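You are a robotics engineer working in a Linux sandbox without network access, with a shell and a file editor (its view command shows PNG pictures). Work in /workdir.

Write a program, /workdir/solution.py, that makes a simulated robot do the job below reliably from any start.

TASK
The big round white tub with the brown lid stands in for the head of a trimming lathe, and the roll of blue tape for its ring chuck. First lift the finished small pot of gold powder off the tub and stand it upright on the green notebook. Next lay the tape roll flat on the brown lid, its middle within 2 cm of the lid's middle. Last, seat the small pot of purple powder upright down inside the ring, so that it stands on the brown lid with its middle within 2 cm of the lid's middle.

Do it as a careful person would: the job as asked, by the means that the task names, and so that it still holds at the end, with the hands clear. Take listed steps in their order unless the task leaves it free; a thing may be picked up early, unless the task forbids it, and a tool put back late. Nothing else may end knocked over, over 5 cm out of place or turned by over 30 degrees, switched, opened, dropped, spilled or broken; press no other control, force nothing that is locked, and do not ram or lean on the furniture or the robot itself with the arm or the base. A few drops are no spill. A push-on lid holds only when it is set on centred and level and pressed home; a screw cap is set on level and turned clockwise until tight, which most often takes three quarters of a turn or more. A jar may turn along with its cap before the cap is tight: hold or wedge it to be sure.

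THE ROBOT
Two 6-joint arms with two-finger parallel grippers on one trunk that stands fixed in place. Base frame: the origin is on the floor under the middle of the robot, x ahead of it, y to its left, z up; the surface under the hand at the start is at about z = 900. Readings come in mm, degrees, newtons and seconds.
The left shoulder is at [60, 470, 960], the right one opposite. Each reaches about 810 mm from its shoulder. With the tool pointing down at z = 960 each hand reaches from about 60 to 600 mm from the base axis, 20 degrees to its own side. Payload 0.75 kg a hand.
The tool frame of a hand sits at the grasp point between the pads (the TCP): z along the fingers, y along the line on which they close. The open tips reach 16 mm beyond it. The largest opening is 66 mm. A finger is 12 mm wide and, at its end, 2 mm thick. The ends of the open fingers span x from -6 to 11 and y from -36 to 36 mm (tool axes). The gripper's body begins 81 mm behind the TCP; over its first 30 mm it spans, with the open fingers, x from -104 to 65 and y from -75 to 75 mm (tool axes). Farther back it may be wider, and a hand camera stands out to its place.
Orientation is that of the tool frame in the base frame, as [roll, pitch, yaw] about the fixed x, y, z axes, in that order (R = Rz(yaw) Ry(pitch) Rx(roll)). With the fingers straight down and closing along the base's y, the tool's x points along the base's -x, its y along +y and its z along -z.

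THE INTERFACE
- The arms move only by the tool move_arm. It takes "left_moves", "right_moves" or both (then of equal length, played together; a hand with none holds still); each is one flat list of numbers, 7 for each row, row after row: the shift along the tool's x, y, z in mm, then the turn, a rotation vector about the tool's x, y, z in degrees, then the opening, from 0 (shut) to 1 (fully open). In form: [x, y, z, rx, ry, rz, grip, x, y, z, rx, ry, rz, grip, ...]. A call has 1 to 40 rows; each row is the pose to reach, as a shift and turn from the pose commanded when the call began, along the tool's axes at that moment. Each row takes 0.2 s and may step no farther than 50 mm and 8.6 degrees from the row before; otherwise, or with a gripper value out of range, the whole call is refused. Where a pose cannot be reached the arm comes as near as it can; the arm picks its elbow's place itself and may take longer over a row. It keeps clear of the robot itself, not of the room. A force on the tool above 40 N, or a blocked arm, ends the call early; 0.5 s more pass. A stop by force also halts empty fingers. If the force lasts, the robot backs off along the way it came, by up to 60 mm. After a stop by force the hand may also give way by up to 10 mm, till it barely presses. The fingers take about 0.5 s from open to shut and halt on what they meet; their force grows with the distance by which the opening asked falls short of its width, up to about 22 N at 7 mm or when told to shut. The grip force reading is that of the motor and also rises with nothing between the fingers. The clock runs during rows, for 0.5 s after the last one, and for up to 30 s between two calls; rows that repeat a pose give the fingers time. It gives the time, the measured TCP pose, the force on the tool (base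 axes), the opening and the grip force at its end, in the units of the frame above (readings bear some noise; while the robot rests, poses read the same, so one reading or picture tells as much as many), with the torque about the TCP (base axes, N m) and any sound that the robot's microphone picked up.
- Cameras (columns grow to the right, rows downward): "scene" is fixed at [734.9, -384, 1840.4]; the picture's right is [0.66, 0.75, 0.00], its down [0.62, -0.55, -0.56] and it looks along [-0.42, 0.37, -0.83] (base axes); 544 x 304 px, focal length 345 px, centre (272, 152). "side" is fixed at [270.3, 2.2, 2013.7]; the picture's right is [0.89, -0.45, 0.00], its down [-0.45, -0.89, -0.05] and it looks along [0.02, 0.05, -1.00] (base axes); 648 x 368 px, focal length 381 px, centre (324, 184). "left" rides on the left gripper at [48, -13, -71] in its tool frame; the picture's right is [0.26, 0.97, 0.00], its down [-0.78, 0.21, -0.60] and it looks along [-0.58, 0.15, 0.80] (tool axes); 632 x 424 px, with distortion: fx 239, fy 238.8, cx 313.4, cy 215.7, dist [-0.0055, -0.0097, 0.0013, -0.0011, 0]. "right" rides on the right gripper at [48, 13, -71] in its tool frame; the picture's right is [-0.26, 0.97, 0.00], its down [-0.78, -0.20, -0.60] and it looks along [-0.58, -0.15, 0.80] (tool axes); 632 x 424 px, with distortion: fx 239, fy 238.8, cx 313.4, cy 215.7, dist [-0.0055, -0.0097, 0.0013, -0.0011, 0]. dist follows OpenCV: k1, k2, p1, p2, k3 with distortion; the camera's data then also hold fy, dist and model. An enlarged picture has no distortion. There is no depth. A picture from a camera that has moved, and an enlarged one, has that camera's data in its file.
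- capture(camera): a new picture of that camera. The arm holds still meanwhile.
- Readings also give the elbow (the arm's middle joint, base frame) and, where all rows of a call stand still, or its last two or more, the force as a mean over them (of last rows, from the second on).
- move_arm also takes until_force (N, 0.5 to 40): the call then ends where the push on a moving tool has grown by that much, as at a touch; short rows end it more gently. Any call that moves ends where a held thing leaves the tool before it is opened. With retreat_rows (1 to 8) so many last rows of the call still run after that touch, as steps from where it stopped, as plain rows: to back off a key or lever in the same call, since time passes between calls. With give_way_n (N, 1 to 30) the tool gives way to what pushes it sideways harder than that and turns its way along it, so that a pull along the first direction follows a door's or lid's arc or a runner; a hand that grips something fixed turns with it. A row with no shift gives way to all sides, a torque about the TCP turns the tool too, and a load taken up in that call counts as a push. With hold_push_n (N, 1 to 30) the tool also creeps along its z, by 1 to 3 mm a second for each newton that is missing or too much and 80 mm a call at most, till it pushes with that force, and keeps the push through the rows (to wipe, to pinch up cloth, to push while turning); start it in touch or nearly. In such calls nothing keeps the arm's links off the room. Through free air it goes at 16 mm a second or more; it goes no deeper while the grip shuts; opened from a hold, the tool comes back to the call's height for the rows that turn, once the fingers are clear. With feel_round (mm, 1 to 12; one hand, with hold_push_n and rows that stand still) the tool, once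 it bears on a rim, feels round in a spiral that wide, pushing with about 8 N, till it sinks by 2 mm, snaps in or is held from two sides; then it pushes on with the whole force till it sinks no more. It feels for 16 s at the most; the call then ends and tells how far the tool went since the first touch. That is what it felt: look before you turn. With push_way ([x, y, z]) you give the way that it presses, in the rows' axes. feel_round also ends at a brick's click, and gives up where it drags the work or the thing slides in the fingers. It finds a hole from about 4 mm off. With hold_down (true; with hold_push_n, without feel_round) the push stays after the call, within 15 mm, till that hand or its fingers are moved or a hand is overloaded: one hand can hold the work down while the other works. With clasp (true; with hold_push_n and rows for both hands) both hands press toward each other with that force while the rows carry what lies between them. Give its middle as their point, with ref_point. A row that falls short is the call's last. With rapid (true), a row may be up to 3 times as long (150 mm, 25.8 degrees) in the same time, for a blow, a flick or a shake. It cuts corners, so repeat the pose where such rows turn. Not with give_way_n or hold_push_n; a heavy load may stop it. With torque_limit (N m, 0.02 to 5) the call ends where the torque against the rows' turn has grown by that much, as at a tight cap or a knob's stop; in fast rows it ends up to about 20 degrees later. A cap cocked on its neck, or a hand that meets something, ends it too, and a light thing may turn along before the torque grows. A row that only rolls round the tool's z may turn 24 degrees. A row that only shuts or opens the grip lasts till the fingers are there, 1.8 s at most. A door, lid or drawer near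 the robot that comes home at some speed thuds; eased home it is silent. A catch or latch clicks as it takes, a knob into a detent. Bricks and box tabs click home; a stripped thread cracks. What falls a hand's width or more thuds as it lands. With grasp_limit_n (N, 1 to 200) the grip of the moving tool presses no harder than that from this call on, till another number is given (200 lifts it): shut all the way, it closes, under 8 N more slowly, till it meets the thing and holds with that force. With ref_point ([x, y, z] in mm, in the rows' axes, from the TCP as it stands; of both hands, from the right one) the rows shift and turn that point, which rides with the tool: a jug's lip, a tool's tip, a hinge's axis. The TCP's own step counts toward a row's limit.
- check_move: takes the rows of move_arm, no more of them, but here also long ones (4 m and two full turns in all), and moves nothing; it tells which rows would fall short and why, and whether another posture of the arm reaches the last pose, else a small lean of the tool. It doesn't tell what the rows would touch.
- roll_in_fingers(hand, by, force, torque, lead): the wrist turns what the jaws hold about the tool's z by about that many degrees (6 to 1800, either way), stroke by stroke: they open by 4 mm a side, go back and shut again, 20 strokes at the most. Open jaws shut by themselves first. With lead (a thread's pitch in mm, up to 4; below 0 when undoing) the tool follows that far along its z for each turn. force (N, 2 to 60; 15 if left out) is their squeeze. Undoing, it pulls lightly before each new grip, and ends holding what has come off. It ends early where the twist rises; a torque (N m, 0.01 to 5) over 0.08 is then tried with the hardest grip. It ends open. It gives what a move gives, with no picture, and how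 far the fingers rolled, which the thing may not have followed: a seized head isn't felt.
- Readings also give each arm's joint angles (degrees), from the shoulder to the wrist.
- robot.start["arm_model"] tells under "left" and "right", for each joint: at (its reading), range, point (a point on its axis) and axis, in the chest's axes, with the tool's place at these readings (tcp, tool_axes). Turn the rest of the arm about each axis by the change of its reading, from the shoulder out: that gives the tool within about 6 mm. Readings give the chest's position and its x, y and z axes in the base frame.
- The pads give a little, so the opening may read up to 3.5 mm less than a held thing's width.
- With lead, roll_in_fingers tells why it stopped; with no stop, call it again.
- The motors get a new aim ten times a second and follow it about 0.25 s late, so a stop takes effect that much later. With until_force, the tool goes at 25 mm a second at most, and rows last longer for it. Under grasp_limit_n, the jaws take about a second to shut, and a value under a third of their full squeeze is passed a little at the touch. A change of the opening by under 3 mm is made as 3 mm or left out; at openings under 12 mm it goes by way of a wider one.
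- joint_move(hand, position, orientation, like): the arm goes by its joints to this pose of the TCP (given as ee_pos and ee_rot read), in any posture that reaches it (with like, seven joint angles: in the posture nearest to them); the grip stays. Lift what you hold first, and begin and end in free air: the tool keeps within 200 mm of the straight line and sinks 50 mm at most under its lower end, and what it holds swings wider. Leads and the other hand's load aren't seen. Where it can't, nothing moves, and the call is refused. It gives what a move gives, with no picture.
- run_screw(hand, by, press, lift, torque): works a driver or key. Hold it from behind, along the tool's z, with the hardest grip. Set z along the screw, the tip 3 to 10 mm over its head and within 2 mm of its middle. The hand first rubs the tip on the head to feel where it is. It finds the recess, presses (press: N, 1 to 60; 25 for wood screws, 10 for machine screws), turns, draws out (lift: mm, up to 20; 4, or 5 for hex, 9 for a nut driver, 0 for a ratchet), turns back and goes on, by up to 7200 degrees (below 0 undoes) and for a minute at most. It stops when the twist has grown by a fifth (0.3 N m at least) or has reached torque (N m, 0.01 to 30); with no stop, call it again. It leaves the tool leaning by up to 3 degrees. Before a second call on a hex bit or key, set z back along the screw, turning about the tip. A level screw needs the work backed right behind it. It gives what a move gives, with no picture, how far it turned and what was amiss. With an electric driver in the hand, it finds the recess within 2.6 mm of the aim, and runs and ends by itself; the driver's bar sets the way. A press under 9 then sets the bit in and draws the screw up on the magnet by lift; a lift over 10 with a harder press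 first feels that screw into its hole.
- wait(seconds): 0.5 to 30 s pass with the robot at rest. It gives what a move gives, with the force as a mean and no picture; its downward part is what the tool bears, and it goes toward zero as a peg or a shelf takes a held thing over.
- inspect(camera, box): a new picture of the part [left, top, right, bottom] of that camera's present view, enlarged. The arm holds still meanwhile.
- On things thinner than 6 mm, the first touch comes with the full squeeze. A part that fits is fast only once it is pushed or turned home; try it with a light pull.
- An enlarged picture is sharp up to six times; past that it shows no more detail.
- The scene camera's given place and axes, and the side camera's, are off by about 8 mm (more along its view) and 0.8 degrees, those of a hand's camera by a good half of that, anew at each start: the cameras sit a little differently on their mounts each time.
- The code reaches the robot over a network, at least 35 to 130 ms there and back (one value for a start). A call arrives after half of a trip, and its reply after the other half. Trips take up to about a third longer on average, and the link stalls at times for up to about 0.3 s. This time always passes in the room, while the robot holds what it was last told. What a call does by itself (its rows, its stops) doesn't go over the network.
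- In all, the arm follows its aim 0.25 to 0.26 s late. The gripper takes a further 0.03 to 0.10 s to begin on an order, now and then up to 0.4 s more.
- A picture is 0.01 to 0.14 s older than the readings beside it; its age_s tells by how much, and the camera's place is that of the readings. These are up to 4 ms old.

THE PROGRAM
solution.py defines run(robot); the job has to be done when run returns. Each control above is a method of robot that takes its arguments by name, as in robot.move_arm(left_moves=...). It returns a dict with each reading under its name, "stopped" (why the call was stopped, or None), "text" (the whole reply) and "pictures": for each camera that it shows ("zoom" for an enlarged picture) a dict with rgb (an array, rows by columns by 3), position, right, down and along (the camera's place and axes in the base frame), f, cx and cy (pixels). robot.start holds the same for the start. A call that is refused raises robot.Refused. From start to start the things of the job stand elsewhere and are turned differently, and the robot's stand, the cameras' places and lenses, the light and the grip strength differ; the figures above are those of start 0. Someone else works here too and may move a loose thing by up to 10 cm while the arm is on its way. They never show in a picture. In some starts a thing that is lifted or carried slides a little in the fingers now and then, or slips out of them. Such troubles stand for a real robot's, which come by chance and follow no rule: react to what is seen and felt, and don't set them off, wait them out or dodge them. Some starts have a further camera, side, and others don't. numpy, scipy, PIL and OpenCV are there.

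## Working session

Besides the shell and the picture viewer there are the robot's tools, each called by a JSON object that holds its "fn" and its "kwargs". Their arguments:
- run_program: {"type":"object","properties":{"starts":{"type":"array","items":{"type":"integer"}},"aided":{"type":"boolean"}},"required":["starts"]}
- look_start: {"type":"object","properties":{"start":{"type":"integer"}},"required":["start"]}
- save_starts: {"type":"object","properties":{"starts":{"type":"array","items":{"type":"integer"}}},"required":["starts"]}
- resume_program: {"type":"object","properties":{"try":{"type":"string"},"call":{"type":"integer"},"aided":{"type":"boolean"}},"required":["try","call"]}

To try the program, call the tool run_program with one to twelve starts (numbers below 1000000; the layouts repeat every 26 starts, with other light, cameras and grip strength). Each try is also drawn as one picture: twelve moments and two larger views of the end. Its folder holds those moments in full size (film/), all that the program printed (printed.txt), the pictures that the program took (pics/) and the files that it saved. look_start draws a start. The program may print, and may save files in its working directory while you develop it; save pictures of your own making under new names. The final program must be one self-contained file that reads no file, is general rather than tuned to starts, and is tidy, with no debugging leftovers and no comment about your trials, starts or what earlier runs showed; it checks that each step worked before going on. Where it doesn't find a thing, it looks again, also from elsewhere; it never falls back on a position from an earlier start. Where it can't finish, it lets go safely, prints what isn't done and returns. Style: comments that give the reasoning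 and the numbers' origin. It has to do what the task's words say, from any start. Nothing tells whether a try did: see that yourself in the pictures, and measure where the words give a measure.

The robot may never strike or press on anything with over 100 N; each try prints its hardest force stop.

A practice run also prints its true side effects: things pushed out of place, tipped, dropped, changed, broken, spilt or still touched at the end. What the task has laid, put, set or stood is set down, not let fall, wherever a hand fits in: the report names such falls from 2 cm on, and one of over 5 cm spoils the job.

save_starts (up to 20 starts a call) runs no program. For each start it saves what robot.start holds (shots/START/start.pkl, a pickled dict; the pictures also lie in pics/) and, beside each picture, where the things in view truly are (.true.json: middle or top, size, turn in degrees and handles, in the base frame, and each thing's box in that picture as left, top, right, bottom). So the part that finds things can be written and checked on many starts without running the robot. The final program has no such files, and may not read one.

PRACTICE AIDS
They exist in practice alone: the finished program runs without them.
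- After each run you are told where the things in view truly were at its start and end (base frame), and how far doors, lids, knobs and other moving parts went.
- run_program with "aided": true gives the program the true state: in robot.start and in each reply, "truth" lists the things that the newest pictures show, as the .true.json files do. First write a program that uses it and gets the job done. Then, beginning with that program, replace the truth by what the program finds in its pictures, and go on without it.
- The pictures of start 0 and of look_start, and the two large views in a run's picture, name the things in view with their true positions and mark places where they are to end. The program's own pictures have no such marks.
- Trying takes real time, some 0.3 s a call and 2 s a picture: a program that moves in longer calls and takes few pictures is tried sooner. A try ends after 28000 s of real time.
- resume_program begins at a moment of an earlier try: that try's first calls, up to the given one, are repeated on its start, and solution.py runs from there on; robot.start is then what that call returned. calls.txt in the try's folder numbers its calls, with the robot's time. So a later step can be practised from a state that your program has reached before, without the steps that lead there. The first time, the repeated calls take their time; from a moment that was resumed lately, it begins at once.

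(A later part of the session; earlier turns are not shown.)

{"fn": "run_program", "kwargs": {"starts": [2001,2002,2003,2004,2005,2006,2007,2008,2009,2010,2011,2012]}}

```text
start 2001: the program ran to its end; ended at 171 s after 107 calls; force stops 0; side effects: none; picture: runs/014_start2001/film.png
truly, at the start (base frame, mm): small mica jar middle [410.0, 0.0, 1030.0], turned -90.0 degrees; notebook middle [360.0, -251.0, 906.0], turned -35.0 degrees; masking tape middle [334.0, 324.0, 912.0], turned -37.0 degrees; shea butter tub middle [410.0, 0.0, 955.0], turned -90.0 degrees; small mica jar middle [300.0, 120.0, 920.0], turned 90.0 degrees; jar lid middle [410.0, 0.0, 1047.0], turned -90.0 degrees; jar lid middle [300.0, 120.0, 937.0], turned 90.0 degrees; blue piping bag middle [613.0, 67.0, 914.0]
truly, at the end (base frame, mm): small mica jar middle [364.0, -251.0, 933.0], turned -106.0 degrees; notebook middle [360.0, -251.0, 906.0], turned -35.0 degrees; masking tape middle [411.0, 0.0, 1022.0], turned -64.0 degrees; shea butter tub middle [410.0, 0.0, 955.0], turned -90.0 degrees; small mica jar middle [413.0, 2.0, 1030.0], turned 75.0 degrees; jar lid middle [364.0, -251.0, 950.0], turned -106.0 degrees; teaspoon middle [430.0, -670.0, 907.0], turned -15.0 degrees; tare key middle [612.0, -499.0, 935.0], slid to -0.0 (shut 0.0, open 2.0); star nozzle middle [619.0, -310.0, 909.0], turned -163.0 degrees; spare soap raspberry middle [588.0, 664.0, 910.0], turned -50.0 degrees; silicone spatula middle [388.0, -780.0, 904.0], turned -6.0 degrees
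truly, parts that move: tare key slides from 0 (shut) to 2 (open) mm: -0 at the start, -0 to -0 on the way, -0 at the end; yellow clip bar turns from 0 (shut) to 60 (open) degrees: 52 at the start, 52 to 52 on the way, 52 at the end; top left unit drawer slides from 0 (shut) to 475 (open) mm: 0 at the start, 0 to 0 on the way, 0 at the end
Done.

start 2002: the program ran to its end; ended at 148 s after 94 calls; force stops 0; side effects: none; picture: runs/014_start2002/film.png
truly, at the start (base frame, mm): small mica jar middle [460.0, 50.0, 1030.0], turned -90.0 degrees; notebook middle [378.0, -197.0, 906.0], turned 14.0 degrees; masking tape middle [377.0, 348.0, 912.0], turned -137.0 degrees; shea butter tub middle [460.0, 50.0, 955.0], turned -90.0 degrees; small mica jar middle [350.0, 170.0, 920.0], turned 90.0 degrees; jar lid middle [350.0, 170.0, 937.0], turned 90.0 degrees; jar lid middle [460.0, 50.0, 1047.0], turned -90.0 degrees; teaspoon middle [480.0, -620.0, 907.0], turned -15.0 degrees; silicone spatula middle [438.0, -730.0, 904.0], turned -6.0 degrees; tare key middle [662.0, -449.0, 935.0], slid to -0.0 (shut 0.0, open 2.0); blue piping bag middle [663.0, 117.0, 914.0]
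truly, at the end (base frame, mm): small mica jar middle [380.0, -196.0, 933.0], turned -99.0 degrees; notebook middle [378.0, -197.0, 906.0], turned 14.0 degrees; masking tape middle [458.0, 49.0, 1022.0], turned -164.0 degrees; shea butter tub middle [460.0, 50.0, 955.0], turned -90.0 degrees; small mica jar middle [459.0, 48.0, 1030.0], turned 90.0 degrees; jar lid middle [380.0, -196.0, 950.0], turned -99.0 degrees; teaspoon middle [480.0, -620.0, 907.0], turned -15.0 degrees; tare key middle [662.0, -449.0, 935.0], slid to -0.0 (shut 0.0, open 2.0); silicone spatula middle [438.0, -730.0, 904.0], turned -6.0 degrees; jar lid middle [459.0, 48.0, 1047.0], turned 90.0 degrees
truly, parts that move: tare key slides from 0 (shut) to 2 (open) mm: -0 at the start, -0 to -0 on the way, -0 at the end; yellow clip bar turns from 0 (shut) to 60 (open) degrees: 52 at the start, 52 to 52 on the way, 52 at the end; right bench cupboard door turns from 0 (shut) to 108 (open) degrees: 0 at the start, 0 to 0 on the way, 0 at the end; top left unit drawer slides from 0 (shut) to 475 (open) mm: 0 at the start, 0 to 0 on the way, 0 at the end; second left unit drawer slides from 0 (shut) to 475 (open) mm: 0 at the start, 0 to 0 on the way, 0 at the end; left bench cupboard door turns from 0 (shut) to 108 (open) degrees: 0 at the start, 0 to 0 on the way, 0 at the end
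Done.

start 2003: the program ran to its end; ended at 170 s after 107 calls; force stops 0; side effects: none; picture: runs/014_start2003/film.png
truly, at the start (base frame, mm): small mica jar middle [410.0, 0.0, 1030.0], turned -90.0 degrees; notebook middle [406.0, -226.0, 906.0], turned -167.0 degrees; masking tape middle [420.0, 295.0, 912.0], turned -6.0 degrees; shea butter tub middle [410.0, 0.0, 955.0], turned -90.0 degrees; small mica jar middle [300.0, 120.0, 920.0], turned 90.0 degrees; jar lid middle [410.0, 0.0, 1047.0], turned -90.0 degrees; jar lid middle [300.0, 120.0, 937.0], turned 90.0 degrees; blue piping bag middle [613.0, 67.0, 914.0]; leaf nozzle middle [669.0, 217.0, 910.0], turned 67.0 degrees
truly, at the end (base frame, mm): small mica jar middle [406.0, -227.0, 933.0], turned -107.0 degrees; notebook middle [406.0, -226.0, 906.0], turned -167.0 degrees; masking tape middle [410.0, -1.0, 1022.0], turned -39.0 degrees; shea butter tub middle [410.0, 0.0, 955.0], turned -90.0 degrees; small mica jar middle [411.0, -1.0, 1030.0], turned 91.0 degrees; jar lid middle [406.0, -227.0, 950.0], turned -107.0 degrees; teaspoon middle [430.0, -670.0, 907.0], turned -15.0 degrees; tare key middle [612.0, -499.0, 935.0], slid to -0.0 (shut 0.0, open 2.0); star nozzle middle [619.0, -310.0, 909.0], turned -163.0 degrees; silicone spatula middle [388.0, -780.0, 904.0], turned -6.0 degrees
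truly, parts that move: tare key slides from 0 (shut) to 2 (open) mm: -0 at the start, -0 to -0 on the way, -0 at the end; yellow clip bar turns from 0 (shut) to 60 (open) degrees: 52 at the start, 52 to 52 on the way, 52 at the end; left bench cupboard door turns from 0 (shut) to 108 (open) degrees: 0 at the start, 0 to 0 on the way, 0 at the end
Done.

start 2004: the program ran to its end; ended at 154 s after 100 calls; force stops 0; side effects: none; picture: runs/014_start2004/film.png
truly, at the start (base frame, mm): small mica jar middle [410.0, 50.0, 1030.0], turned -90.0 degrees; notebook middle [367.0, -210.0, 906.0], turned 75.0 degrees; masking tape middle [386.0, 344.0, 912.0], turned -177.0 degrees; shea butter tub middle [410.0, 50.0, 955.0], turned -90.0 degrees; small mica jar middle [300.0, 170.0, 920.0], turned 90.0 degrees; jar lid middle [300.0, 170.0, 937.0], turned 90.0 degrees; jar lid middle [410.0, 50.0, 1047.0], turned -90.0 degrees; teaspoon middle [430.0, -620.0, 907.0], turned -15.0 degrees; silicone spatula middle [388.0, -730.0, 904.0], turned -6.0 degrees; tare key middle [612.0, -449.0, 935.0], slid to -0.0 (shut 0.0, open 2.0); blue piping bag middle [613.0, 117.0, 914.0]
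truly, at the end (base frame, mm): small mica jar middle [369.0, -205.0, 933.0], turned -104.0 degrees; notebook middle [367.0, -210.0, 906.0], turned 75.0 degrees; masking tape middle [411.0, 50.0, 1022.0], turned 163.0 degrees; shea butter tub middle [410.0, 50.0, 955.0], turned -90.0 degrees; small mica jar middle [409.0, 51.0, 1030.0], turned 93.0 degrees; jar lid middle [369.0, -205.0, 950.0], turned -104.0 degrees; teaspoon middle [430.0, -620.0, 907.0], turned -15.0 degrees; tare key middle [612.0, -449.0, 935.0], slid to -0.0 (shut 0.0, open 2.0); silicone spatula middle [388.0, -730.0, 904.0], turned -6.0 degrees; jar lid middle [409.0, 51.0, 1047.0], turned 93.0 degrees; star nozzle middle [619.0, -260.0, 909.0], turned -163.0 degrees; lifting ribbon middle [690.0, 374.0, 924.0], its own corners [[717.0, 330.0, 979.0], [750.0, 357.0, 979.0], [626.0, 429.0, 900.0], [608.0, 391.0, 900.0]], 74% lying open
truly, parts that move: tare key slides from 0 (shut) to 2 (open) mm: -0 at the start, -0 to -0 on the way, -0 at the end; yellow clip bar turns from 0 (shut) to 60 (open) degrees: 52 at the start, 52 to 52 on the way, 52 at the end; top left unit drawer slides from 0 (shut) to 475 (open) mm: 0 at the start, 0 to 0 on the way, 0 at the end
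Setback: the tape roll isn't where it was.
Done.

start 2005: the program ran to its end; ended at 226 s after 135 calls; force stops 0; side effects: none; picture: runs/014_start2005/film.png
truly, at the start (base frame, mm): small mica jar middle [460.0, -50.0, 1030.0], turned -90.0 degrees; notebook middle [464.0, -220.0, 906.0], turned 92.0 degrees; masking tape middle [517.0, 112.0, 912.0], turned -98.0 degrees; shea butter tub middle [460.0, -50.0, 955.0], turned -90.0 degrees; small mica jar middle [350.0, 70.0, 920.0], turned 90.0 degrees; jar lid middle [350.0, 70.0, 937.0], turned 90.0 degrees; jar lid middle [460.0, -50.0, 1047.0], turned -90.0 degrees
truly, at the end (base frame, mm): small mica jar middle [465.0, -218.0, 933.0], turned -105.0 degrees; notebook middle [464.0, -220.0, 906.0], turned 92.0 degrees; masking tape middle [464.0, -49.0, 1022.0], turned -111.0 degrees; shea butter tub middle [460.0, -50.0, 955.0], turned -90.0 degrees; small mica jar middle [463.0, -49.0, 1030.0], turned 74.0 degrees; jar lid middle [465.0, -218.0, 950.0], turned -105.0 degrees; teaspoon middle [480.0, -720.0, 907.0], turned -15.0 degrees; tare key middle [662.0, -549.0, 935.0], slid to -0.0 (shut 0.0, open 2.0); jar lid middle [463.0, -49.0, 1047.0], turned 74.0 degrees; spare soap raspberry middle [638.0, 614.0, 910.0], turned -50.0 degrees; star nozzle middle [669.0, -360.0, 909.0], turned -163.0 degrees; top left unit drawer middle [517.0, 600.0, 779.0], slid to 0.0 (shut 0.0, open 475.0)
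truly, parts that move: top left unit drawer slides from 0 (shut) to 475 (open) mm: 0 at the start, 0 to 0 on the way, 0 at the end; tare key slides from 0 (shut) to 2 (open) mm: -0 at the start, -0 to -0 on the way, -0 at the end; yellow clip bar turns from 0 (shut) to 60 (open) degrees: 52 at the start, 52 to 52 on the way, 52 at the end
Done.

start 2006: the program ran to its end; ended at 153 s after 100 calls; force stops 0; side effects: none; picture: runs/014_start2006/film.png
truly, at the start (base frame, mm): small mica jar middle [460.0, 50.0, 1030.0], turned -90.0 degrees; notebook middle [460.0, -242.0, 906.0], turned -142.0 degrees; masking tape middle [359.0, 287.0, 912.0], turned -145.0 degrees; shea butter tub middle [460.0, 50.0, 955.0], turned -90.0 degrees; small mica jar middle [350.0, 170.0, 920.0], turned 90.0 degrees; jar lid middle [350.0, 170.0, 937.0], turned 90.0 degrees; jar lid middle [460.0, 50.0, 1047.0], turned -90.0 degrees
truly, at the end (base frame, mm): small mica jar middle [457.0, -244.0, 933.0], turned -113.0 degrees; notebook middle [460.0, -242.0, 906.0], turned -142.0 degrees; masking tape middle [462.0, 51.0, 1022.0], turned -163.0 degrees; shea butter tub middle [460.0, 50.0, 955.0], turned -90.0 degrees; small mica jar middle [461.0, 52.0, 1030.0], turned 89.0 degrees; jar lid middle [457.0, -244.0, 950.0], turned -113.0 degrees; teaspoon middle [480.0, -620.0, 907.0], turned -15.0 degrees; silicone spatula middle [438.0, -730.0, 904.0], turned -6.0 degrees; tare key middle [662.0, -449.0, 935.0], slid to -0.0 (shut 0.0, open 2.0); jar lid middle [461.0, 52.0, 1047.0], turned 89.0 degrees
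truly, parts that move: yellow clip bar turns from 0 (shut) to 60 (open) degrees: 52 at the start, 52 to 52 on the way, 52 at the end; tare key slides from 0 (shut) to 2 (open) mm: -0 at the start, -0 to -0 on the way, -0 at the end; yellow clip hook turns from 0 (shut) to 20 (open) degrees: -0 at the start, -0 to -0 on the way, -0 at the end; top left unit drawer slides from 0 (shut) to 475 (open) mm: 0 at the start, 0 to 0 on the way, 0 at the end
Done.

start 2007: the program ran to its end; ended at 148 s after 95 calls; force stops 0; side effects: none; picture: runs/014_start2007/film.png
truly, at the start (base frame, mm): small mica jar middle [410.0, 0.0, 1030.0], turned -90.0 degrees; notebook middle [387.0, -270.0, 906.0], turned 129.0 degrees; masking tape middle [378.0, 291.0, 912.0], turned 79.0 degrees; shea butter tub middle [410.0, 0.0, 955.0], turned -90.0 degrees; small mica jar middle [300.0, 120.0, 920.0], turned 90.0 degrees; jar lid middle [410.0, 0.0, 1047.0], turned -90.0 degrees; jar lid middle [300.0, 120.0, 937.0], turned 90.0 degrees; blue piping bag middle [613.0, 67.0, 914.0]; leaf nozzle middle [669.0, 217.0, 910.0], turned 67.0 degrees; soap raspberry middle [718.0, 263.0, 984.0], turned -51.0 degrees
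truly, at the end (base frame, mm): small mica jar middle [385.0, -266.0, 933.0], turned -110.0 degrees; notebook middle [387.0, -270.0, 906.0], turned 129.0 degrees; masking tape middle [410.0, -1.0, 1022.0], turned 53.0 degrees; shea butter tub middle [410.0, 0.0, 955.0], turned -90.0 degrees; small mica jar middle [412.0, -2.0, 1030.0], turned 94.0 degrees; jar lid middle [385.0, -266.0, 950.0], turned -110.0 degrees; teaspoon middle [430.0, -670.0, 907.0], turned -15.0 degrees; tare key middle [612.0, -499.0, 935.0], slid to -0.0 (shut 0.0, open 2.0); star nozzle middle [619.0, -310.0, 909.0], turned -163.0 degrees; spare soap raspberry middle [588.0, 664.0, 910.0], turned -50.0 degrees; silicone spatula middle [388.0, -780.0, 904.0], turned -6.0 degrees
truly, parts that move: tare key slides from 0 (shut) to 2 (open) mm: -0 at the start, -0 to -0 on the way, -0 at the end; top left unit drawer slides from 0 (shut) to 475 (open) mm: 0 at the start, 0 to 0 on the way, 0 at the end; yellow clip bar turns from 0 (shut) to 60 (open) degrees: 52 at the start, 52 to 52 on the way, 52 at the end
Done.

start 2008: the program ran to its end; ended at 150 s after 93 calls; force stops 0; side effects: none; picture: runs/014_start2008/film.png
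truly, at the start (base frame, mm): small mica jar middle [410.0, 0.0, 1030.0], turned -90.0 degrees; notebook middle [351.0, -223.0, 906.0], turned 15.0 degrees; masking tape middle [328.0, 311.0, 912.0], turned 124.0 degrees; shea butter tub middle [410.0, 0.0, 955.0], turned -90.0 degrees; small mica jar middle [300.0, 120.0, 920.0], turned 90.0 degrees; jar lid middle [410.0, 0.0, 1047.0], turned -90.0 degrees; jar lid middle [300.0, 120.0, 937.0], turned 90.0 degrees; blue piping bag middle [613.0, 67.0, 914.0]
truly, at the end (base frame, mm): small mica jar middle [355.0, -223.0, 933.0], turned -102.0 degrees; notebook middle [351.0, -223.0, 906.0], turned 15.0 degrees; masking tape middle [410.0, -2.0, 1022.0], turned 96.0 degrees; shea butter tub middle [410.0, 0.0, 955.0], turned -90.0 degrees; small mica jar middle [409.0, -4.0, 1030.0], turned 92.0 degrees; jar lid middle [355.0, -223.0, 950.0], turned -102.0 degrees; teaspoon middle [430.0, -670.0, 907.0], turned -15.0 degrees; tare key middle [612.0, -499.0, 935.0], slid to -0.0 (shut 0.0, open 2.0); star nozzle middle [619.0, -310.0, 909.0], turned -163.0 degrees; spare soap raspberry middle [588.0, 664.0, 910.0], turned -50.0 degrees; silicone spatula middle [387.0, -780.0, 904.0], turned -6.0 degrees; lifting ribbon middle [690.0, 324.0, 924.0], its own corners [[717.0, 279.0, 979.0], [751.0, 306.0, 979.0], [626.0, 379.0, 900.0], [608.0, 340.0, 900.0]], 74% lying open
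truly, parts that move: tare key slides from 0 (shut) to 2 (open) mm: -0 at the start, -0 to -0 on the way, -0 at the end; top left unit drawer slides from 0 (shut) to 475 (open) mm: 0 at the start, 0 to 0 on the way, 0 at the end; yellow clip bar turns from 0 (shut) to 60 (open) degrees: 52 at the start, 52 to 52 on the way, 52 at the end
Done.

start 2009: the program ran to its end; ended at 148 s after 94 calls; force stops 0; side effects: none; picture: runs/014_start2009/film.png
truly, at the start (base frame, mm): small mica jar middle [410.0, 0.0, 1030.0], turned -90.0 degrees; notebook middle [400.0, -196.0, 906.0], turned 99.0 degrees; masking tape middle [431.0, 334.0, 912.0], turned 14.0 degrees; shea butter tub middle [410.0, 0.0, 955.0], turned -90.0 degrees; small mica jar middle [300.0, 120.0, 920.0], turned 90.0 degrees; jar lid middle [410.0, 0.0, 1047.0], turned -90.0 degrees; jar lid middle [300.0, 120.0, 937.0], turned 90.0 degrees; blue piping bag middle [613.0, 67.0, 914.0]; leaf nozzle middle [669.0, 217.0, 910.0], turned 67.0 degrees; soap raspberry middle [718.0, 263.0, 984.0], turned -51.0 degrees
truly, at the end (base frame, mm): small mica jar middle [399.0, -193.0, 933.0], turned -105.0 degrees; notebook middle [400.0, -196.0, 906.0], turned 99.0 degrees; masking tape middle [410.0, -1.0, 1022.0], turned -20.0 degrees; shea butter tub middle [410.0, 0.0, 955.0], turned -90.0 degrees; small mica jar middle [413.0, 0.0, 1030.0], turned 95.0 degrees; jar lid middle [399.0, -193.0, 950.0], turned -105.0 degrees; teaspoon middle [430.0, -670.0, 907.0], turned -15.0 degrees; tare key middle [612.0, -499.0, 935.0], slid to -0.0 (shut 0.0, open 2.0); star nozzle middle [619.0, -310.0, 909.0], turned -163.0 degrees; silicone spatula middle [388.0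, -780.0, 904.0], turned -6.0 degrees
truly, parts that move: tare key slides from 0 (shut) to 2 (open) mm: -0 at the start, -0 to -0 on the way, -0 at the end; top left unit drawer slides from 0 (shut) to 475 (open) mm: 0 at the start, 0 to 0 on the way, 0 at the end; yellow clip bar turns from 0 (shut) to 60 (open) degrees: 52 at the start, 52 to 52 on the way, 52 at the end
Done.

start 2010: the program ran to its end; ended at 157 s after 97 calls; force stops 0; side effects: none; picture: runs/014_start2010/film.png
truly, at the start (base frame, mm): small mica jar middle [410.0, 0.0, 1030.0], turned -90.0 degrees; notebook middle [365.0, -264.0, 906.0], turned -146.0 degrees; masking tape middle [499.0, 267.0, 912.0], turned -11.0 degrees; shea butter tub middle [410.0, 0.0, 955.0], turned -90.0 degrees; small mica jar middle [300.0, 120.0, 920.0], turned 90.0 degrees; jar lid middle [410.0, 0.0, 1047.0], turned -90.0 degrees; jar lid middle [300.0, 120.0, 937.0], turned 90.0 degrees; blue piping bag middle [613.0, 67.0, 914.0]
truly, at the end (base frame, mm): small mica jar middle [363.0, -266.0, 933.0], turned -110.0 degrees; notebook middle [365.0, -264.0, 906.0], turned -146.0 degrees; masking tape middle [410.0, -1.0, 1022.0], turned -43.0 degrees; shea butter tub middle [410.0, 0.0, 955.0], turned -90.0 degrees; small mica jar middle [411.0, -1.0, 1030.0], turned 91.0 degrees; jar lid middle [363.0, -266.0, 950.0], turned -110.0 degrees; teaspoon middle [430.0, -670.0, 907.0], turned -15.0 degrees; tare key middle [612.0, -499.0, 935.0], slid to -0.0 (shut 0.0, open 2.0); star nozzle middle [619.0, -310.0, 909.0], turned -163.0 degrees; spare soap raspberry middle [588.0, 664.0, 910.0], turned -50.0 degrees; silicone spatula middle [388.0, -780.0, 904.0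], turned -6.0 degrees
truly, parts that move: tare key slides from 0 (shut) to 2 (open) mm: -0 at the start, -0 to -0 on the way, -0 at the end; top left unit drawer slides from 0 (shut) to 475 (open) mm: 0 at the start, 0 to 0 on the way, 0 at the end; yellow clip bar turns from 0 (shut) to 60 (open) degrees: 52 at the start, 52 to 52 on the way, 52 at the end
Done.

start 2011: the program ran to its end; ended at 151 s after 97 calls; force stops 0; side effects: none; picture: runs/014_start2011/film.png
truly, at the start (base frame, mm): small mica jar middle [410.0, 0.0, 1030.0], turned -90.0 degrees; notebook middle [407.0, -242.0, 906.0], turned -125.0 degrees; masking tape middle [404.0, 171.0, 912.0], turned -95.0 degrees; shea butter tub middle [410.0, 0.0, 955.0], turned -90.0 degrees; small mica jar middle [300.0, 120.0, 920.0], turned 90.0 degrees; jar lid middle [300.0, 120.0, 937.0], turned 90.0 degrees; jar lid middle [410.0, 0.0, 1047.0], turned -90.0 degrees; blue piping bag middle [613.0, 67.0, 914.0]
truly, at the end (base frame, mm): small mica jar middle [406.0, -244.0, 933.0], turned -111.0 degrees; notebook middle [407.0, -242.0, 906.0], turned -125.0 degrees; masking tape middle [409.0, -1.0, 1022.0], turned -111.0 degrees; shea butter tub middle [410.0, 0.0, 955.0], turned -90.0 degrees; small mica jar middle [409.0, 0.0, 1030.0], turned 91.0 degrees; jar lid middle [406.0, -244.0, 950.0], turned -111.0 degrees; teaspoon middle [430.0, -670.0, 907.0], turned -15.0 degrees; tare key middle [612.0, -499.0, 935.0], slid to -0.0 (shut 0.0, open 2.0); star nozzle middle [619.0, -310.0, 909.0], turned -163.0 degrees; spare soap raspberry middle [588.0, 664.0, 910.0], turned -50.0 degrees; silicone spatula middle [388.0, -780.0, 904.0], turned -6.0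 degrees
truly, parts that move: tare key slides from 0 (shut) to 2 (open) mm: -0 at the start, -0 to -0 on the way, -0 at the end; yellow clip bar turns from 0 (shut) to 60 (open) degrees: 52 at the start, 52 to 52 on the way, 52 at the end
Done.

start 2012: the program ran to its end; ended at 174 s after 108 calls; force stops 0; side effects: none; picture: runs/014_start2012/film.png
truly, at the start (base frame, mm): small mica jar middle [410.0, -50.0, 1030.0], turned -90.0 degrees; notebook middle [388.0, -390.0, 906.0], turned -178.0 degrees; masking tape middle [426.0, 268.0, 912.0], turned 78.0 degrees; shea butter tub middle [410.0, -50.0, 955.0], turned -90.0 degrees; small mica jar middle [300.0, 70.0, 920.0], turned 90.0 degrees; jar lid middle [410.0, -50.0, 1047.0], turned -90.0 degrees; jar lid middle [300.0, 70.0, 937.0], turned 90.0 degrees; blue piping bag middle [613.0, 17.0, 914.0]
truly, at the end (base frame, mm): small mica jar middle [387.0, -391.0, 933.0], turned -128.0 degrees; notebook middle [388.0, -390.0, 906.0], turned -178.0 degrees; masking tape middle [412.0, -49.0, 1022.0], turned 46.0 degrees; shea butter tub middle [410.0, -50.0, 955.0], turned -90.0 degrees; small mica jar middle [411.0, -50.0, 1030.0], turned 74.0 degrees; jar lid middle [387.0, -391.0, 950.0], turned -128.0 degrees; tare key middle [612.0, -549.0, 935.0], slid to -0.0 (shut 0.0, open 2.0); spare soap raspberry middle [588.0, 614.0, 910.0], turned -50.0 degrees; star nozzle middle [619.0, -360.0, 909.0], turned -163.0 degrees; teaspoon middle [430.0, -720.0, 907.0], turned -15.0 degrees; spare soap raspberry middle [580.0, 670.0, 910.0], turned -90.0 degrees; jar lid middle [411.0, -50.0, 1047.0], turned 74.0 degrees; top left unit drawer middle [467.0, 600.0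, 779.0], slid to 0.0 (shut 0.0, open 475.0); spare soap raspberry middle [642.0, 608.0, 910.0], turned 30.0 degrees; embed tray middle [630.0, 640.0, 905.0], turned -90.0 degrees; spare soap raspberry middle [632.0, 662.0, 910.0], turned -10.0 degrees
truly, parts that move: tare key slides from 0 (shut) to 2 (open) mm: -0 at the start, -0 to -0 on the way, -0 at the end; top left unit drawer slides from 0 (shut) to 475 (open) mm: 0 at the start, 0 to 0 on the way, 0 at the end; yellow clip bar turns from 0 (shut) to 60 (open) degrees: 52 at the start, 52 to 52 on the way, 52 at the end
Done.
```

View /workdir/runs/014_start2005/film.png

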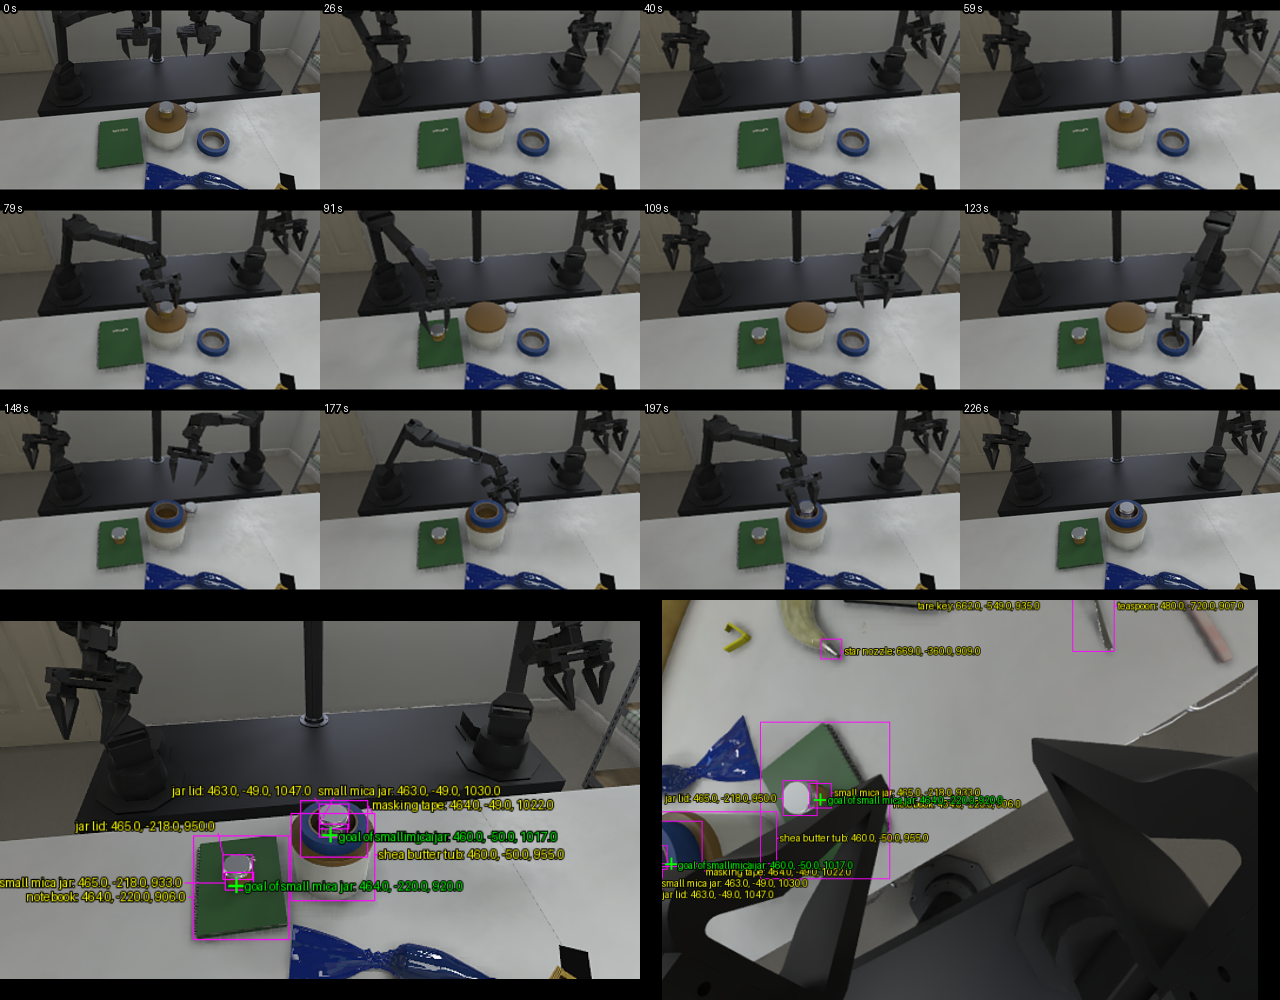

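{"fn": "run_program", "kwargs": {"starts": [2013,2014,2015,2016,2017,2018,2019]}}

```text
start 2013: the program ran to its end; ended at 145 s after 91 calls; force stops 0; side effects: none; picture: runs/015_start2013/film.png
truly, at the start (base frame, mm): small mica jar middle [460.0, 50.0, 1030.0], turned -90.0 degrees; notebook middle [390.0, -169.0, 906.0], turned -141.0 degrees; masking tape middle [419.0, 348.0, 912.0], turned -106.0 degrees; shea butter tub middle [460.0, 50.0, 955.0], turned -90.0 degrees; small mica jar middle [350.0, 170.0, 920.0], turned 90.0 degrees; jar lid middle [350.0, 170.0, 937.0], turned 90.0 degrees; jar lid middle [460.0, 50.0, 1047.0], turned -90.0 degrees; teaspoon middle [480.0, -620.0, 907.0], turned -15.0 degrees; silicone spatula middle [438.0, -730.0, 904.0], turned -6.0 degrees; blue piping bag middle [663.0, 117.0, 914.0]; tare key middle [662.0, -449.0, 935.0], slid to -0.0 (shut 0.0, open 2.0)
truly, at the end (base frame, mm): small mica jar middle [389.0, -171.0, 933.0], turned -100.0 degrees; notebook middle [390.0, -169.0, 906.0], turned -142.0 degrees; masking tape middle [462.0, 50.0, 1022.0], turned -135.0 degrees; shea butter tub middle [460.0, 50.0, 955.0], turned -90.0 degrees; small mica jar middle [462.0, 50.0, 1030.0], turned 92.0 degrees; jar lid middle [389.0, -171.0, 950.0], turned -100.0 degrees; teaspoon middle [480.0, -620.0, 907.0], turned -15.0 degrees; tare key middle [662.0, -449.0, 935.0], slid to -0.0 (shut 0.0, open 2.0); silicone spatula middle [438.0, -730.0, 904.0], turned -6.0 degrees; jar lid middle [462.0, 50.0, 1047.0], turned 92.0 degrees
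truly, parts that move: tare key slides from 0 (shut) to 2 (open) mm: -0 at the start, -0 to -0 on the way, -0 at the end; yellow clip bar turns from 0 (shut) to 60 (open) degrees: 52 at the start, 52 to 52 on the way, 52 at the end; top left unit drawer slides from 0 (shut) to 475 (open) mm: 0 at the start, 0 to 0 on the way, 0 at the end
Done.

start 2014: the program ran to its end; ended at 150 s after 95 calls; force stops 0; side effects: none; picture: runs/015_start2014/film.png
truly, at the start (base frame, mm): small mica jar middle [460.0, 0.0, 1030.0], turned -90.0 degrees; notebook middle [431.0, -241.0, 906.0], turned 140.0 degrees; masking tape middle [371.0, 252.0, 912.0], turned -44.0 degrees; shea butter tub middle [460.0, 0.0, 955.0], turned -90.0 degrees; small mica jar middle [350.0, 120.0, 920.0], turned 90.0 degrees; jar lid middle [460.0, 0.0, 1047.0], turned -90.0 degrees; jar lid middle [350.0, 120.0, 937.0], turned 90.0 degrees
truly, at the end (base frame, mm): small mica jar middle [430.0, -241.0, 933.0], turned -110.0 degrees; notebook middle [431.0, -241.0, 906.0], turned 140.0 degrees; masking tape middle [459.0, 0.0, 1022.0], turned -62.0 degrees; shea butter tub middle [460.0, 0.0, 955.0], turned -90.0 degrees; small mica jar middle [461.0, -1.0, 1030.0], turned 92.0 degrees; jar lid middle [430.0, -241.0, 950.0], turned -110.0 degrees; teaspoon middle [480.0, -670.0, 907.0], turned -15.0 degrees; tare key middle [662.0, -499.0, 935.0], slid to -0.0 (shut 0.0, open 2.0); silicone spatula middle [438.0, -780.0, 904.0], turned -6.0 degrees
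truly, parts that move: tare key slides from 0 (shut) to 2 (open) mm: -0 at the start, -0 to -0 on the way, -0 at the end; yellow clip bar turns from 0 (shut) to 60 (open) degrees: 52 at the start, 52 to 52 on the way, 52 at the end; top left unit drawer slides from 0 (shut) to 475 (open) mm: 0 at the start, 0 to 0 on the way, 0 at the end; left bench cupboard door turns from 0 (shut) to 108 (open) degrees: 0 at the start, 0 to 0 on the way, 0 at the end
Done.

start 2015: the program ran to its end; ended at 155 s after 96 calls; force stops 0; side effects: none; picture: runs/015_start2015/film.png
truly, at the start (base frame, mm): small mica jar middle [410.0, 50.0, 1030.0], turned -90.0 degrees; notebook middle [342.0, -202.0, 906.0], turned 56.0 degrees; masking tape middle [360.0, 367.0, 912.0], turned 152.0 degrees; shea butter tub middle [410.0, 50.0, 955.0], turned -90.0 degrees; small mica jar middle [300.0, 170.0, 920.0], turned 90.0 degrees; jar lid middle [410.0, 50.0, 1047.0], turned -90.0 degrees; jar lid middle [300.0, 170.0, 937.0], turned 90.0 degrees; blue piping bag middle [613.0, 117.0, 914.0]; leaf nozzle middle [669.0, 267.0, 910.0], turned 67.0 degrees
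truly, at the end (base frame, mm): small mica jar middle [343.0, -200.0, 933.0], turned -103.0 degrees; notebook middle [342.0, -202.0, 906.0], turned 56.0 degrees; masking tape middle [412.0, 50.0, 1022.0], turned 116.0 degrees; shea butter tub middle [410.0, 50.0, 955.0], turned -90.0 degrees; small mica jar middle [412.0, 50.0, 1030.0], turned 92.0 degrees; jar lid middle [343.0, -200.0, 950.0], turned -103.0 degrees; teaspoon middle [430.0, -620.0, 907.0], turned -15.0 degrees; tare key middle [612.0, -449.0, 935.0], slid to -0.0 (shut 0.0, open 2.0); silicone spatula middle [388.0, -730.0, 904.0], turned -6.0 degrees; jar lid middle [412.0, 50.0, 1047.0], turned 92.0 degrees; star nozzle middle [619.0, -260.0, 909.0], turned -163.0 degrees; lifting ribbon middle [690.0, 374.0, 924.0], its own corners [[717.0, 330.0, 979.0], [750.0, 357.0, 979.0], [626.0, 429.0, 900.0], [608.0, 391.0, 900.0]], 74% lying open; spare soap raspberry middle [588.0, 714.0, 910.0], turned -50.0 degrees
truly, parts that move: tare key slides from 0 (shut) to 2 (open) mm: -0 at the start, -0 to -0 on the way, -0 at the end; yellow clip bar turns from 0 (shut) to 60 (open) degrees: 52 at the start, 52 to 52 on the way, 52 at the end; top left unit drawer slides from 0 (shut) to 475 (open) mm: 0 at the start, 0 to 0 on the way, 0 at the end; left bench cupboard door turns from 0 (shut) to 108 (open) degrees: 0 at the start, 0 to 0 on the way, 0 at the end
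Done.

start 2016: the program ran to its end; ended at 148 s after 94 calls; force stops 0; side effects: none; picture: runs/015_start2016/film.png
truly, at the start (base frame, mm): small mica jar middle [410.0, 0.0, 1030.0], turned -90.0 degrees; notebook middle [304.0, -213.0, 906.0], turned -4.0 degrees; masking tape middle [384.0, 348.0, 912.0], turned 170.0 degrees; shea butter tub middle [410.0, 0.0, 955.0], turned -90.0 degrees; small mica jar middle [300.0, 120.0, 920.0], turned 90.0 degrees; jar lid middle [410.0, 0.0, 1047.0], turned -90.0 degrees; jar lid middle [300.0, 120.0, 937.0], turned 90.0 degrees; blue piping bag middle [613.0, 67.0, 914.0]; leaf nozzle middle [669.0, 217.0, 910.0], turned 67.0 degrees
truly, at the end (base frame, mm): small mica jar middle [309.0, -214.0, 933.0], turned -98.0 degrees; notebook middle [304.0, -213.0, 906.0], turned -4.0 degrees; masking tape middle [411.0, 0.0, 1022.0], turned 131.0 degrees; shea butter tub middle [410.0, 0.0, 955.0], turned -90.0 degrees; small mica jar middle [411.0, 0.0, 1030.0], turned 91.0 degrees; jar lid middle [309.0, -214.0, 950.0], turned -98.0 degrees; teaspoon middle [430.0, -670.0, 907.0], turned -15.0 degrees; tare key middle [612.0, -499.0, 935.0], slid to -0.0 (shut 0.0, open 2.0); star nozzle middle [619.0, -310.0, 909.0], turned -163.0 degrees; silicone spatula middle [388.0, -780.0, 904.0], turned -6.0 degrees; lifting ribbon middle [690.0, 324.0, 924.0], its own corners [[717.0, 280.0, 979.0], [750.0, 307.0, 979.0], [626.0, 379.0, 900.0], [608.0, 341.0, 900.0]], 74% lying open
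truly, parts that move: tare key slides from 0 (shut) to 2 (open) mm: -0 at the start, -0 to -0 on the way, -0 at the end; top left unit drawer slides from 0 (shut) to 475 (open) mm: 0 at the start, 0 to 0 on the way, 0 at the end; yellow clip bar turns from 0 (shut) to 60 (open) degrees: 52 at the start, 52 to 52 on the way, 52 at the end; second left unit drawer slides from 0 (shut) to 475 (open) mm: 0 at the start, 0 to 0 on the way, 0 at the end; left bench cupboard door turns from 0 (shut) to 108 (open) degrees: 0 at the start, 0 to 0 on the way, 0 at the end
Done.

start 2017: the program ran to its end; ended at 159 s after 99 calls; force stops 0; side effects: none; picture: runs/015_start2017/film.png
truly, at the start (base frame, mm): small mica jar middle [410.0, 0.0, 1030.0], turned -90.0 degrees; notebook middle [415.0, -225.0, 906.0], turned -78.0 degrees; masking tape middle [394.0, 230.0, 912.0], turned 10.0 degrees; shea butter tub middle [410.0, 0.0, 955.0], turned -90.0 degrees; small mica jar middle [300.0, 120.0, 920.0], turned 90.0 degrees; jar lid middle [410.0, 0.0, 1047.0], turned -90.0 degrees; jar lid middle [300.0, 120.0, 937.0], turned 90.0 degrees; blue piping bag middle [613.0, 67.0, 914.0]
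truly, at the end (base frame, mm): small mica jar middle [419.0, -227.0, 933.0], turned -109.0 degrees; notebook middle [415.0, -225.0, 906.0], turned -78.0 degrees; masking tape middle [410.0, -1.0, 1022.0], turned -11.0 degrees; shea butter tub middle [410.0, 0.0, 955.0], turned -90.0 degrees; small mica jar middle [411.0, 1.0, 1030.0], turned 91.0 degrees; jar lid middle [419.0, -227.0, 950.0], turned -109.0 degrees; teaspoon middle [430.0, -670.0, 907.0], turned -15.0 degrees; tare key middle [612.0, -499.0, 935.0], slid to -0.0 (shut 0.0, open 2.0); star nozzle middle [619.0, -310.0, 909.0], turned -163.0 degrees; spare soap raspberry middle [588.0, 664.0, 910.0], turned -50.0 degrees; silicone spatula middle [387.0, -780.0, 904.0], turned -6.0 degrees
truly, parts that move: tare key slides from 0 (shut) to 2 (open) mm: -0 at the start, -0 to -0 on the way, -0 at the end; yellow clip bar turns from 0 (shut) to 60 (open) degrees: 52 at the start, 52 to 52 on the way, 52 at the end; top left unit drawer slides from 0 (shut) to 475 (open) mm: 0 at the start, 0 to 0 on the way, 0 at the end
Done.

start 2018: the program ran to its end; ended at 183 s after 114 calls; force stops 0; side effects: none; picture: runs/015_start2018/film.png
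truly, at the start (base frame, mm): small mica jar middle [460.0, -50.0, 1030.0], turned -90.0 degrees; notebook middle [461.0, -390.0, 906.0], turned 38.0 degrees; masking tape middle [488.0, 196.0, 912.0], turned 92.0 degrees; shea butter tub middle [460.0, -50.0, 955.0], turned -90.0 degrees; small mica jar middle [350.0, 70.0, 920.0], turned 90.0 degrees; jar lid middle [350.0, 70.0, 937.0], turned 90.0 degrees; jar lid middle [460.0, -50.0, 1047.0], turned -90.0 degrees; blue piping bag middle [663.0, 17.0, 914.0]
truly, at the end (base frame, mm): small mica jar middle [464.0, -388.0, 933.0], turned -125.0 degrees; notebook middle [461.0, -390.0, 906.0], turned 38.0 degrees; masking tape middle [460.0, -51.0, 1022.0], turned 72.0 degrees; shea butter tub middle [460.0, -50.0, 955.0], turned -90.0 degrees; small mica jar middle [461.0, -51.0, 1030.0], turned 104.0 degrees; jar lid middle [464.0, -388.0, 950.0], turned -125.0 degrees; tare key middle [662.0, -549.0, 935.0], slid to -0.0 (shut 0.0, open 2.0); teaspoon middle [480.0, -720.0, 907.0], turned -15.0 degrees; jar lid middle [461.0, -51.0, 1047.0], turned 104.0 degrees; star nozzle middle [669.0, -360.0, 909.0], turned -163.0 degrees; spare soap raspberry middle [638.0, 614.0, 910.0], turned -50.0 degrees; top left unit drawer middle [517.0, 600.0, 779.0], slid to 0.0 (shut 0.0, open 475.0)
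truly, parts that move: tare key slides from 0 (shut) to 2 (open) mm: -0 at the start, -0 to -0 on the way, -0 at the end; top left unit drawer slides from 0 (shut) to 475 (open) mm: 0 at the start, 0 to 0 on the way, 0 at the end; yellow clip bar turns from 0 (shut) to 60 (open) degrees: 52 at the start, 52 to 52 on the way, 52 at the end
Done.

start 2019: the program ran to its end; ended at 172 s after 101 calls; force stops 0; side effects: none; picture: runs/015_start2019/film.png
truly, at the start (base frame, mm): small mica jar middle [460.0, 50.0, 1030.0], turned -90.0 degrees; notebook middle [380.0, -169.0, 906.0], turned 31.0 degrees; masking tape middle [396.0, 377.0, 912.0], turned -164.0 degrees; shea butter tub middle [460.0, 50.0, 955.0], turned -90.0 degrees; small mica jar middle [350.0, 170.0, 920.0], turned 90.0 degrees; jar lid middle [350.0, 170.0, 937.0], turned 90.0 degrees; jar lid middle [460.0, 50.0, 1047.0], turned -90.0 degrees; teaspoon middle [480.0, -620.0, 907.0], turned -15.0 degrees; silicone spatula middle [438.0, -730.0, 904.0], turned -6.0 degrees; tare key middle [662.0, -449.0, 935.0], slid to -0.0 (shut 0.0, open 2.0)
truly, at the end (base frame, mm): small mica jar middle [381.0, -168.0, 933.0], turned -100.0 degrees; notebook middle [380.0, -169.0, 906.0], turned 31.0 degrees; masking tape middle [463.0, 49.0, 1022.0], turned 163.0 degrees; shea butter tub middle [460.0, 50.0, 955.0], turned -90.0 degrees; small mica jar middle [462.0, 49.0, 1030.0], turned 90.0 degrees; jar lid middle [381.0, -168.0, 950.0], turned -100.0 degrees; teaspoon middle [480.0, -620.0, 907.0], turned -15.0 degrees; tare key middle [662.0, -449.0, 935.0], slid to -0.0 (shut 0.0, open 2.0); silicone spatula middle [438.0, -730.0, 904.0], turned -6.0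 degrees; jar lid middle [462.0, 49.0, 1047.0], turned 90.0 degrees
truly, parts that move: tare key slides from 0 (shut) to 2 (open) mm: -0 at the start, -0 to -0 on the way, -0 at the end; yellow clip bar turns from 0 (shut) to 60 (open) degrees: 52 at the start, 52 to 52 on the way, 52 at the end; top left unit drawer slides from 0 (shut) to 475 (open) mm: 0 at the start, 0 to 0 on the way, 0 at the end; second left unit drawer slides from 0 (shut) to 475 (open) mm: 0 at the start, 0 to 0 on the way, 0 at the end; left bench cupboard door turns from 0 (shut) to 108 (open) degrees: 0 at the start, 0 to 0 on the way, 0 at the end
Done.
```

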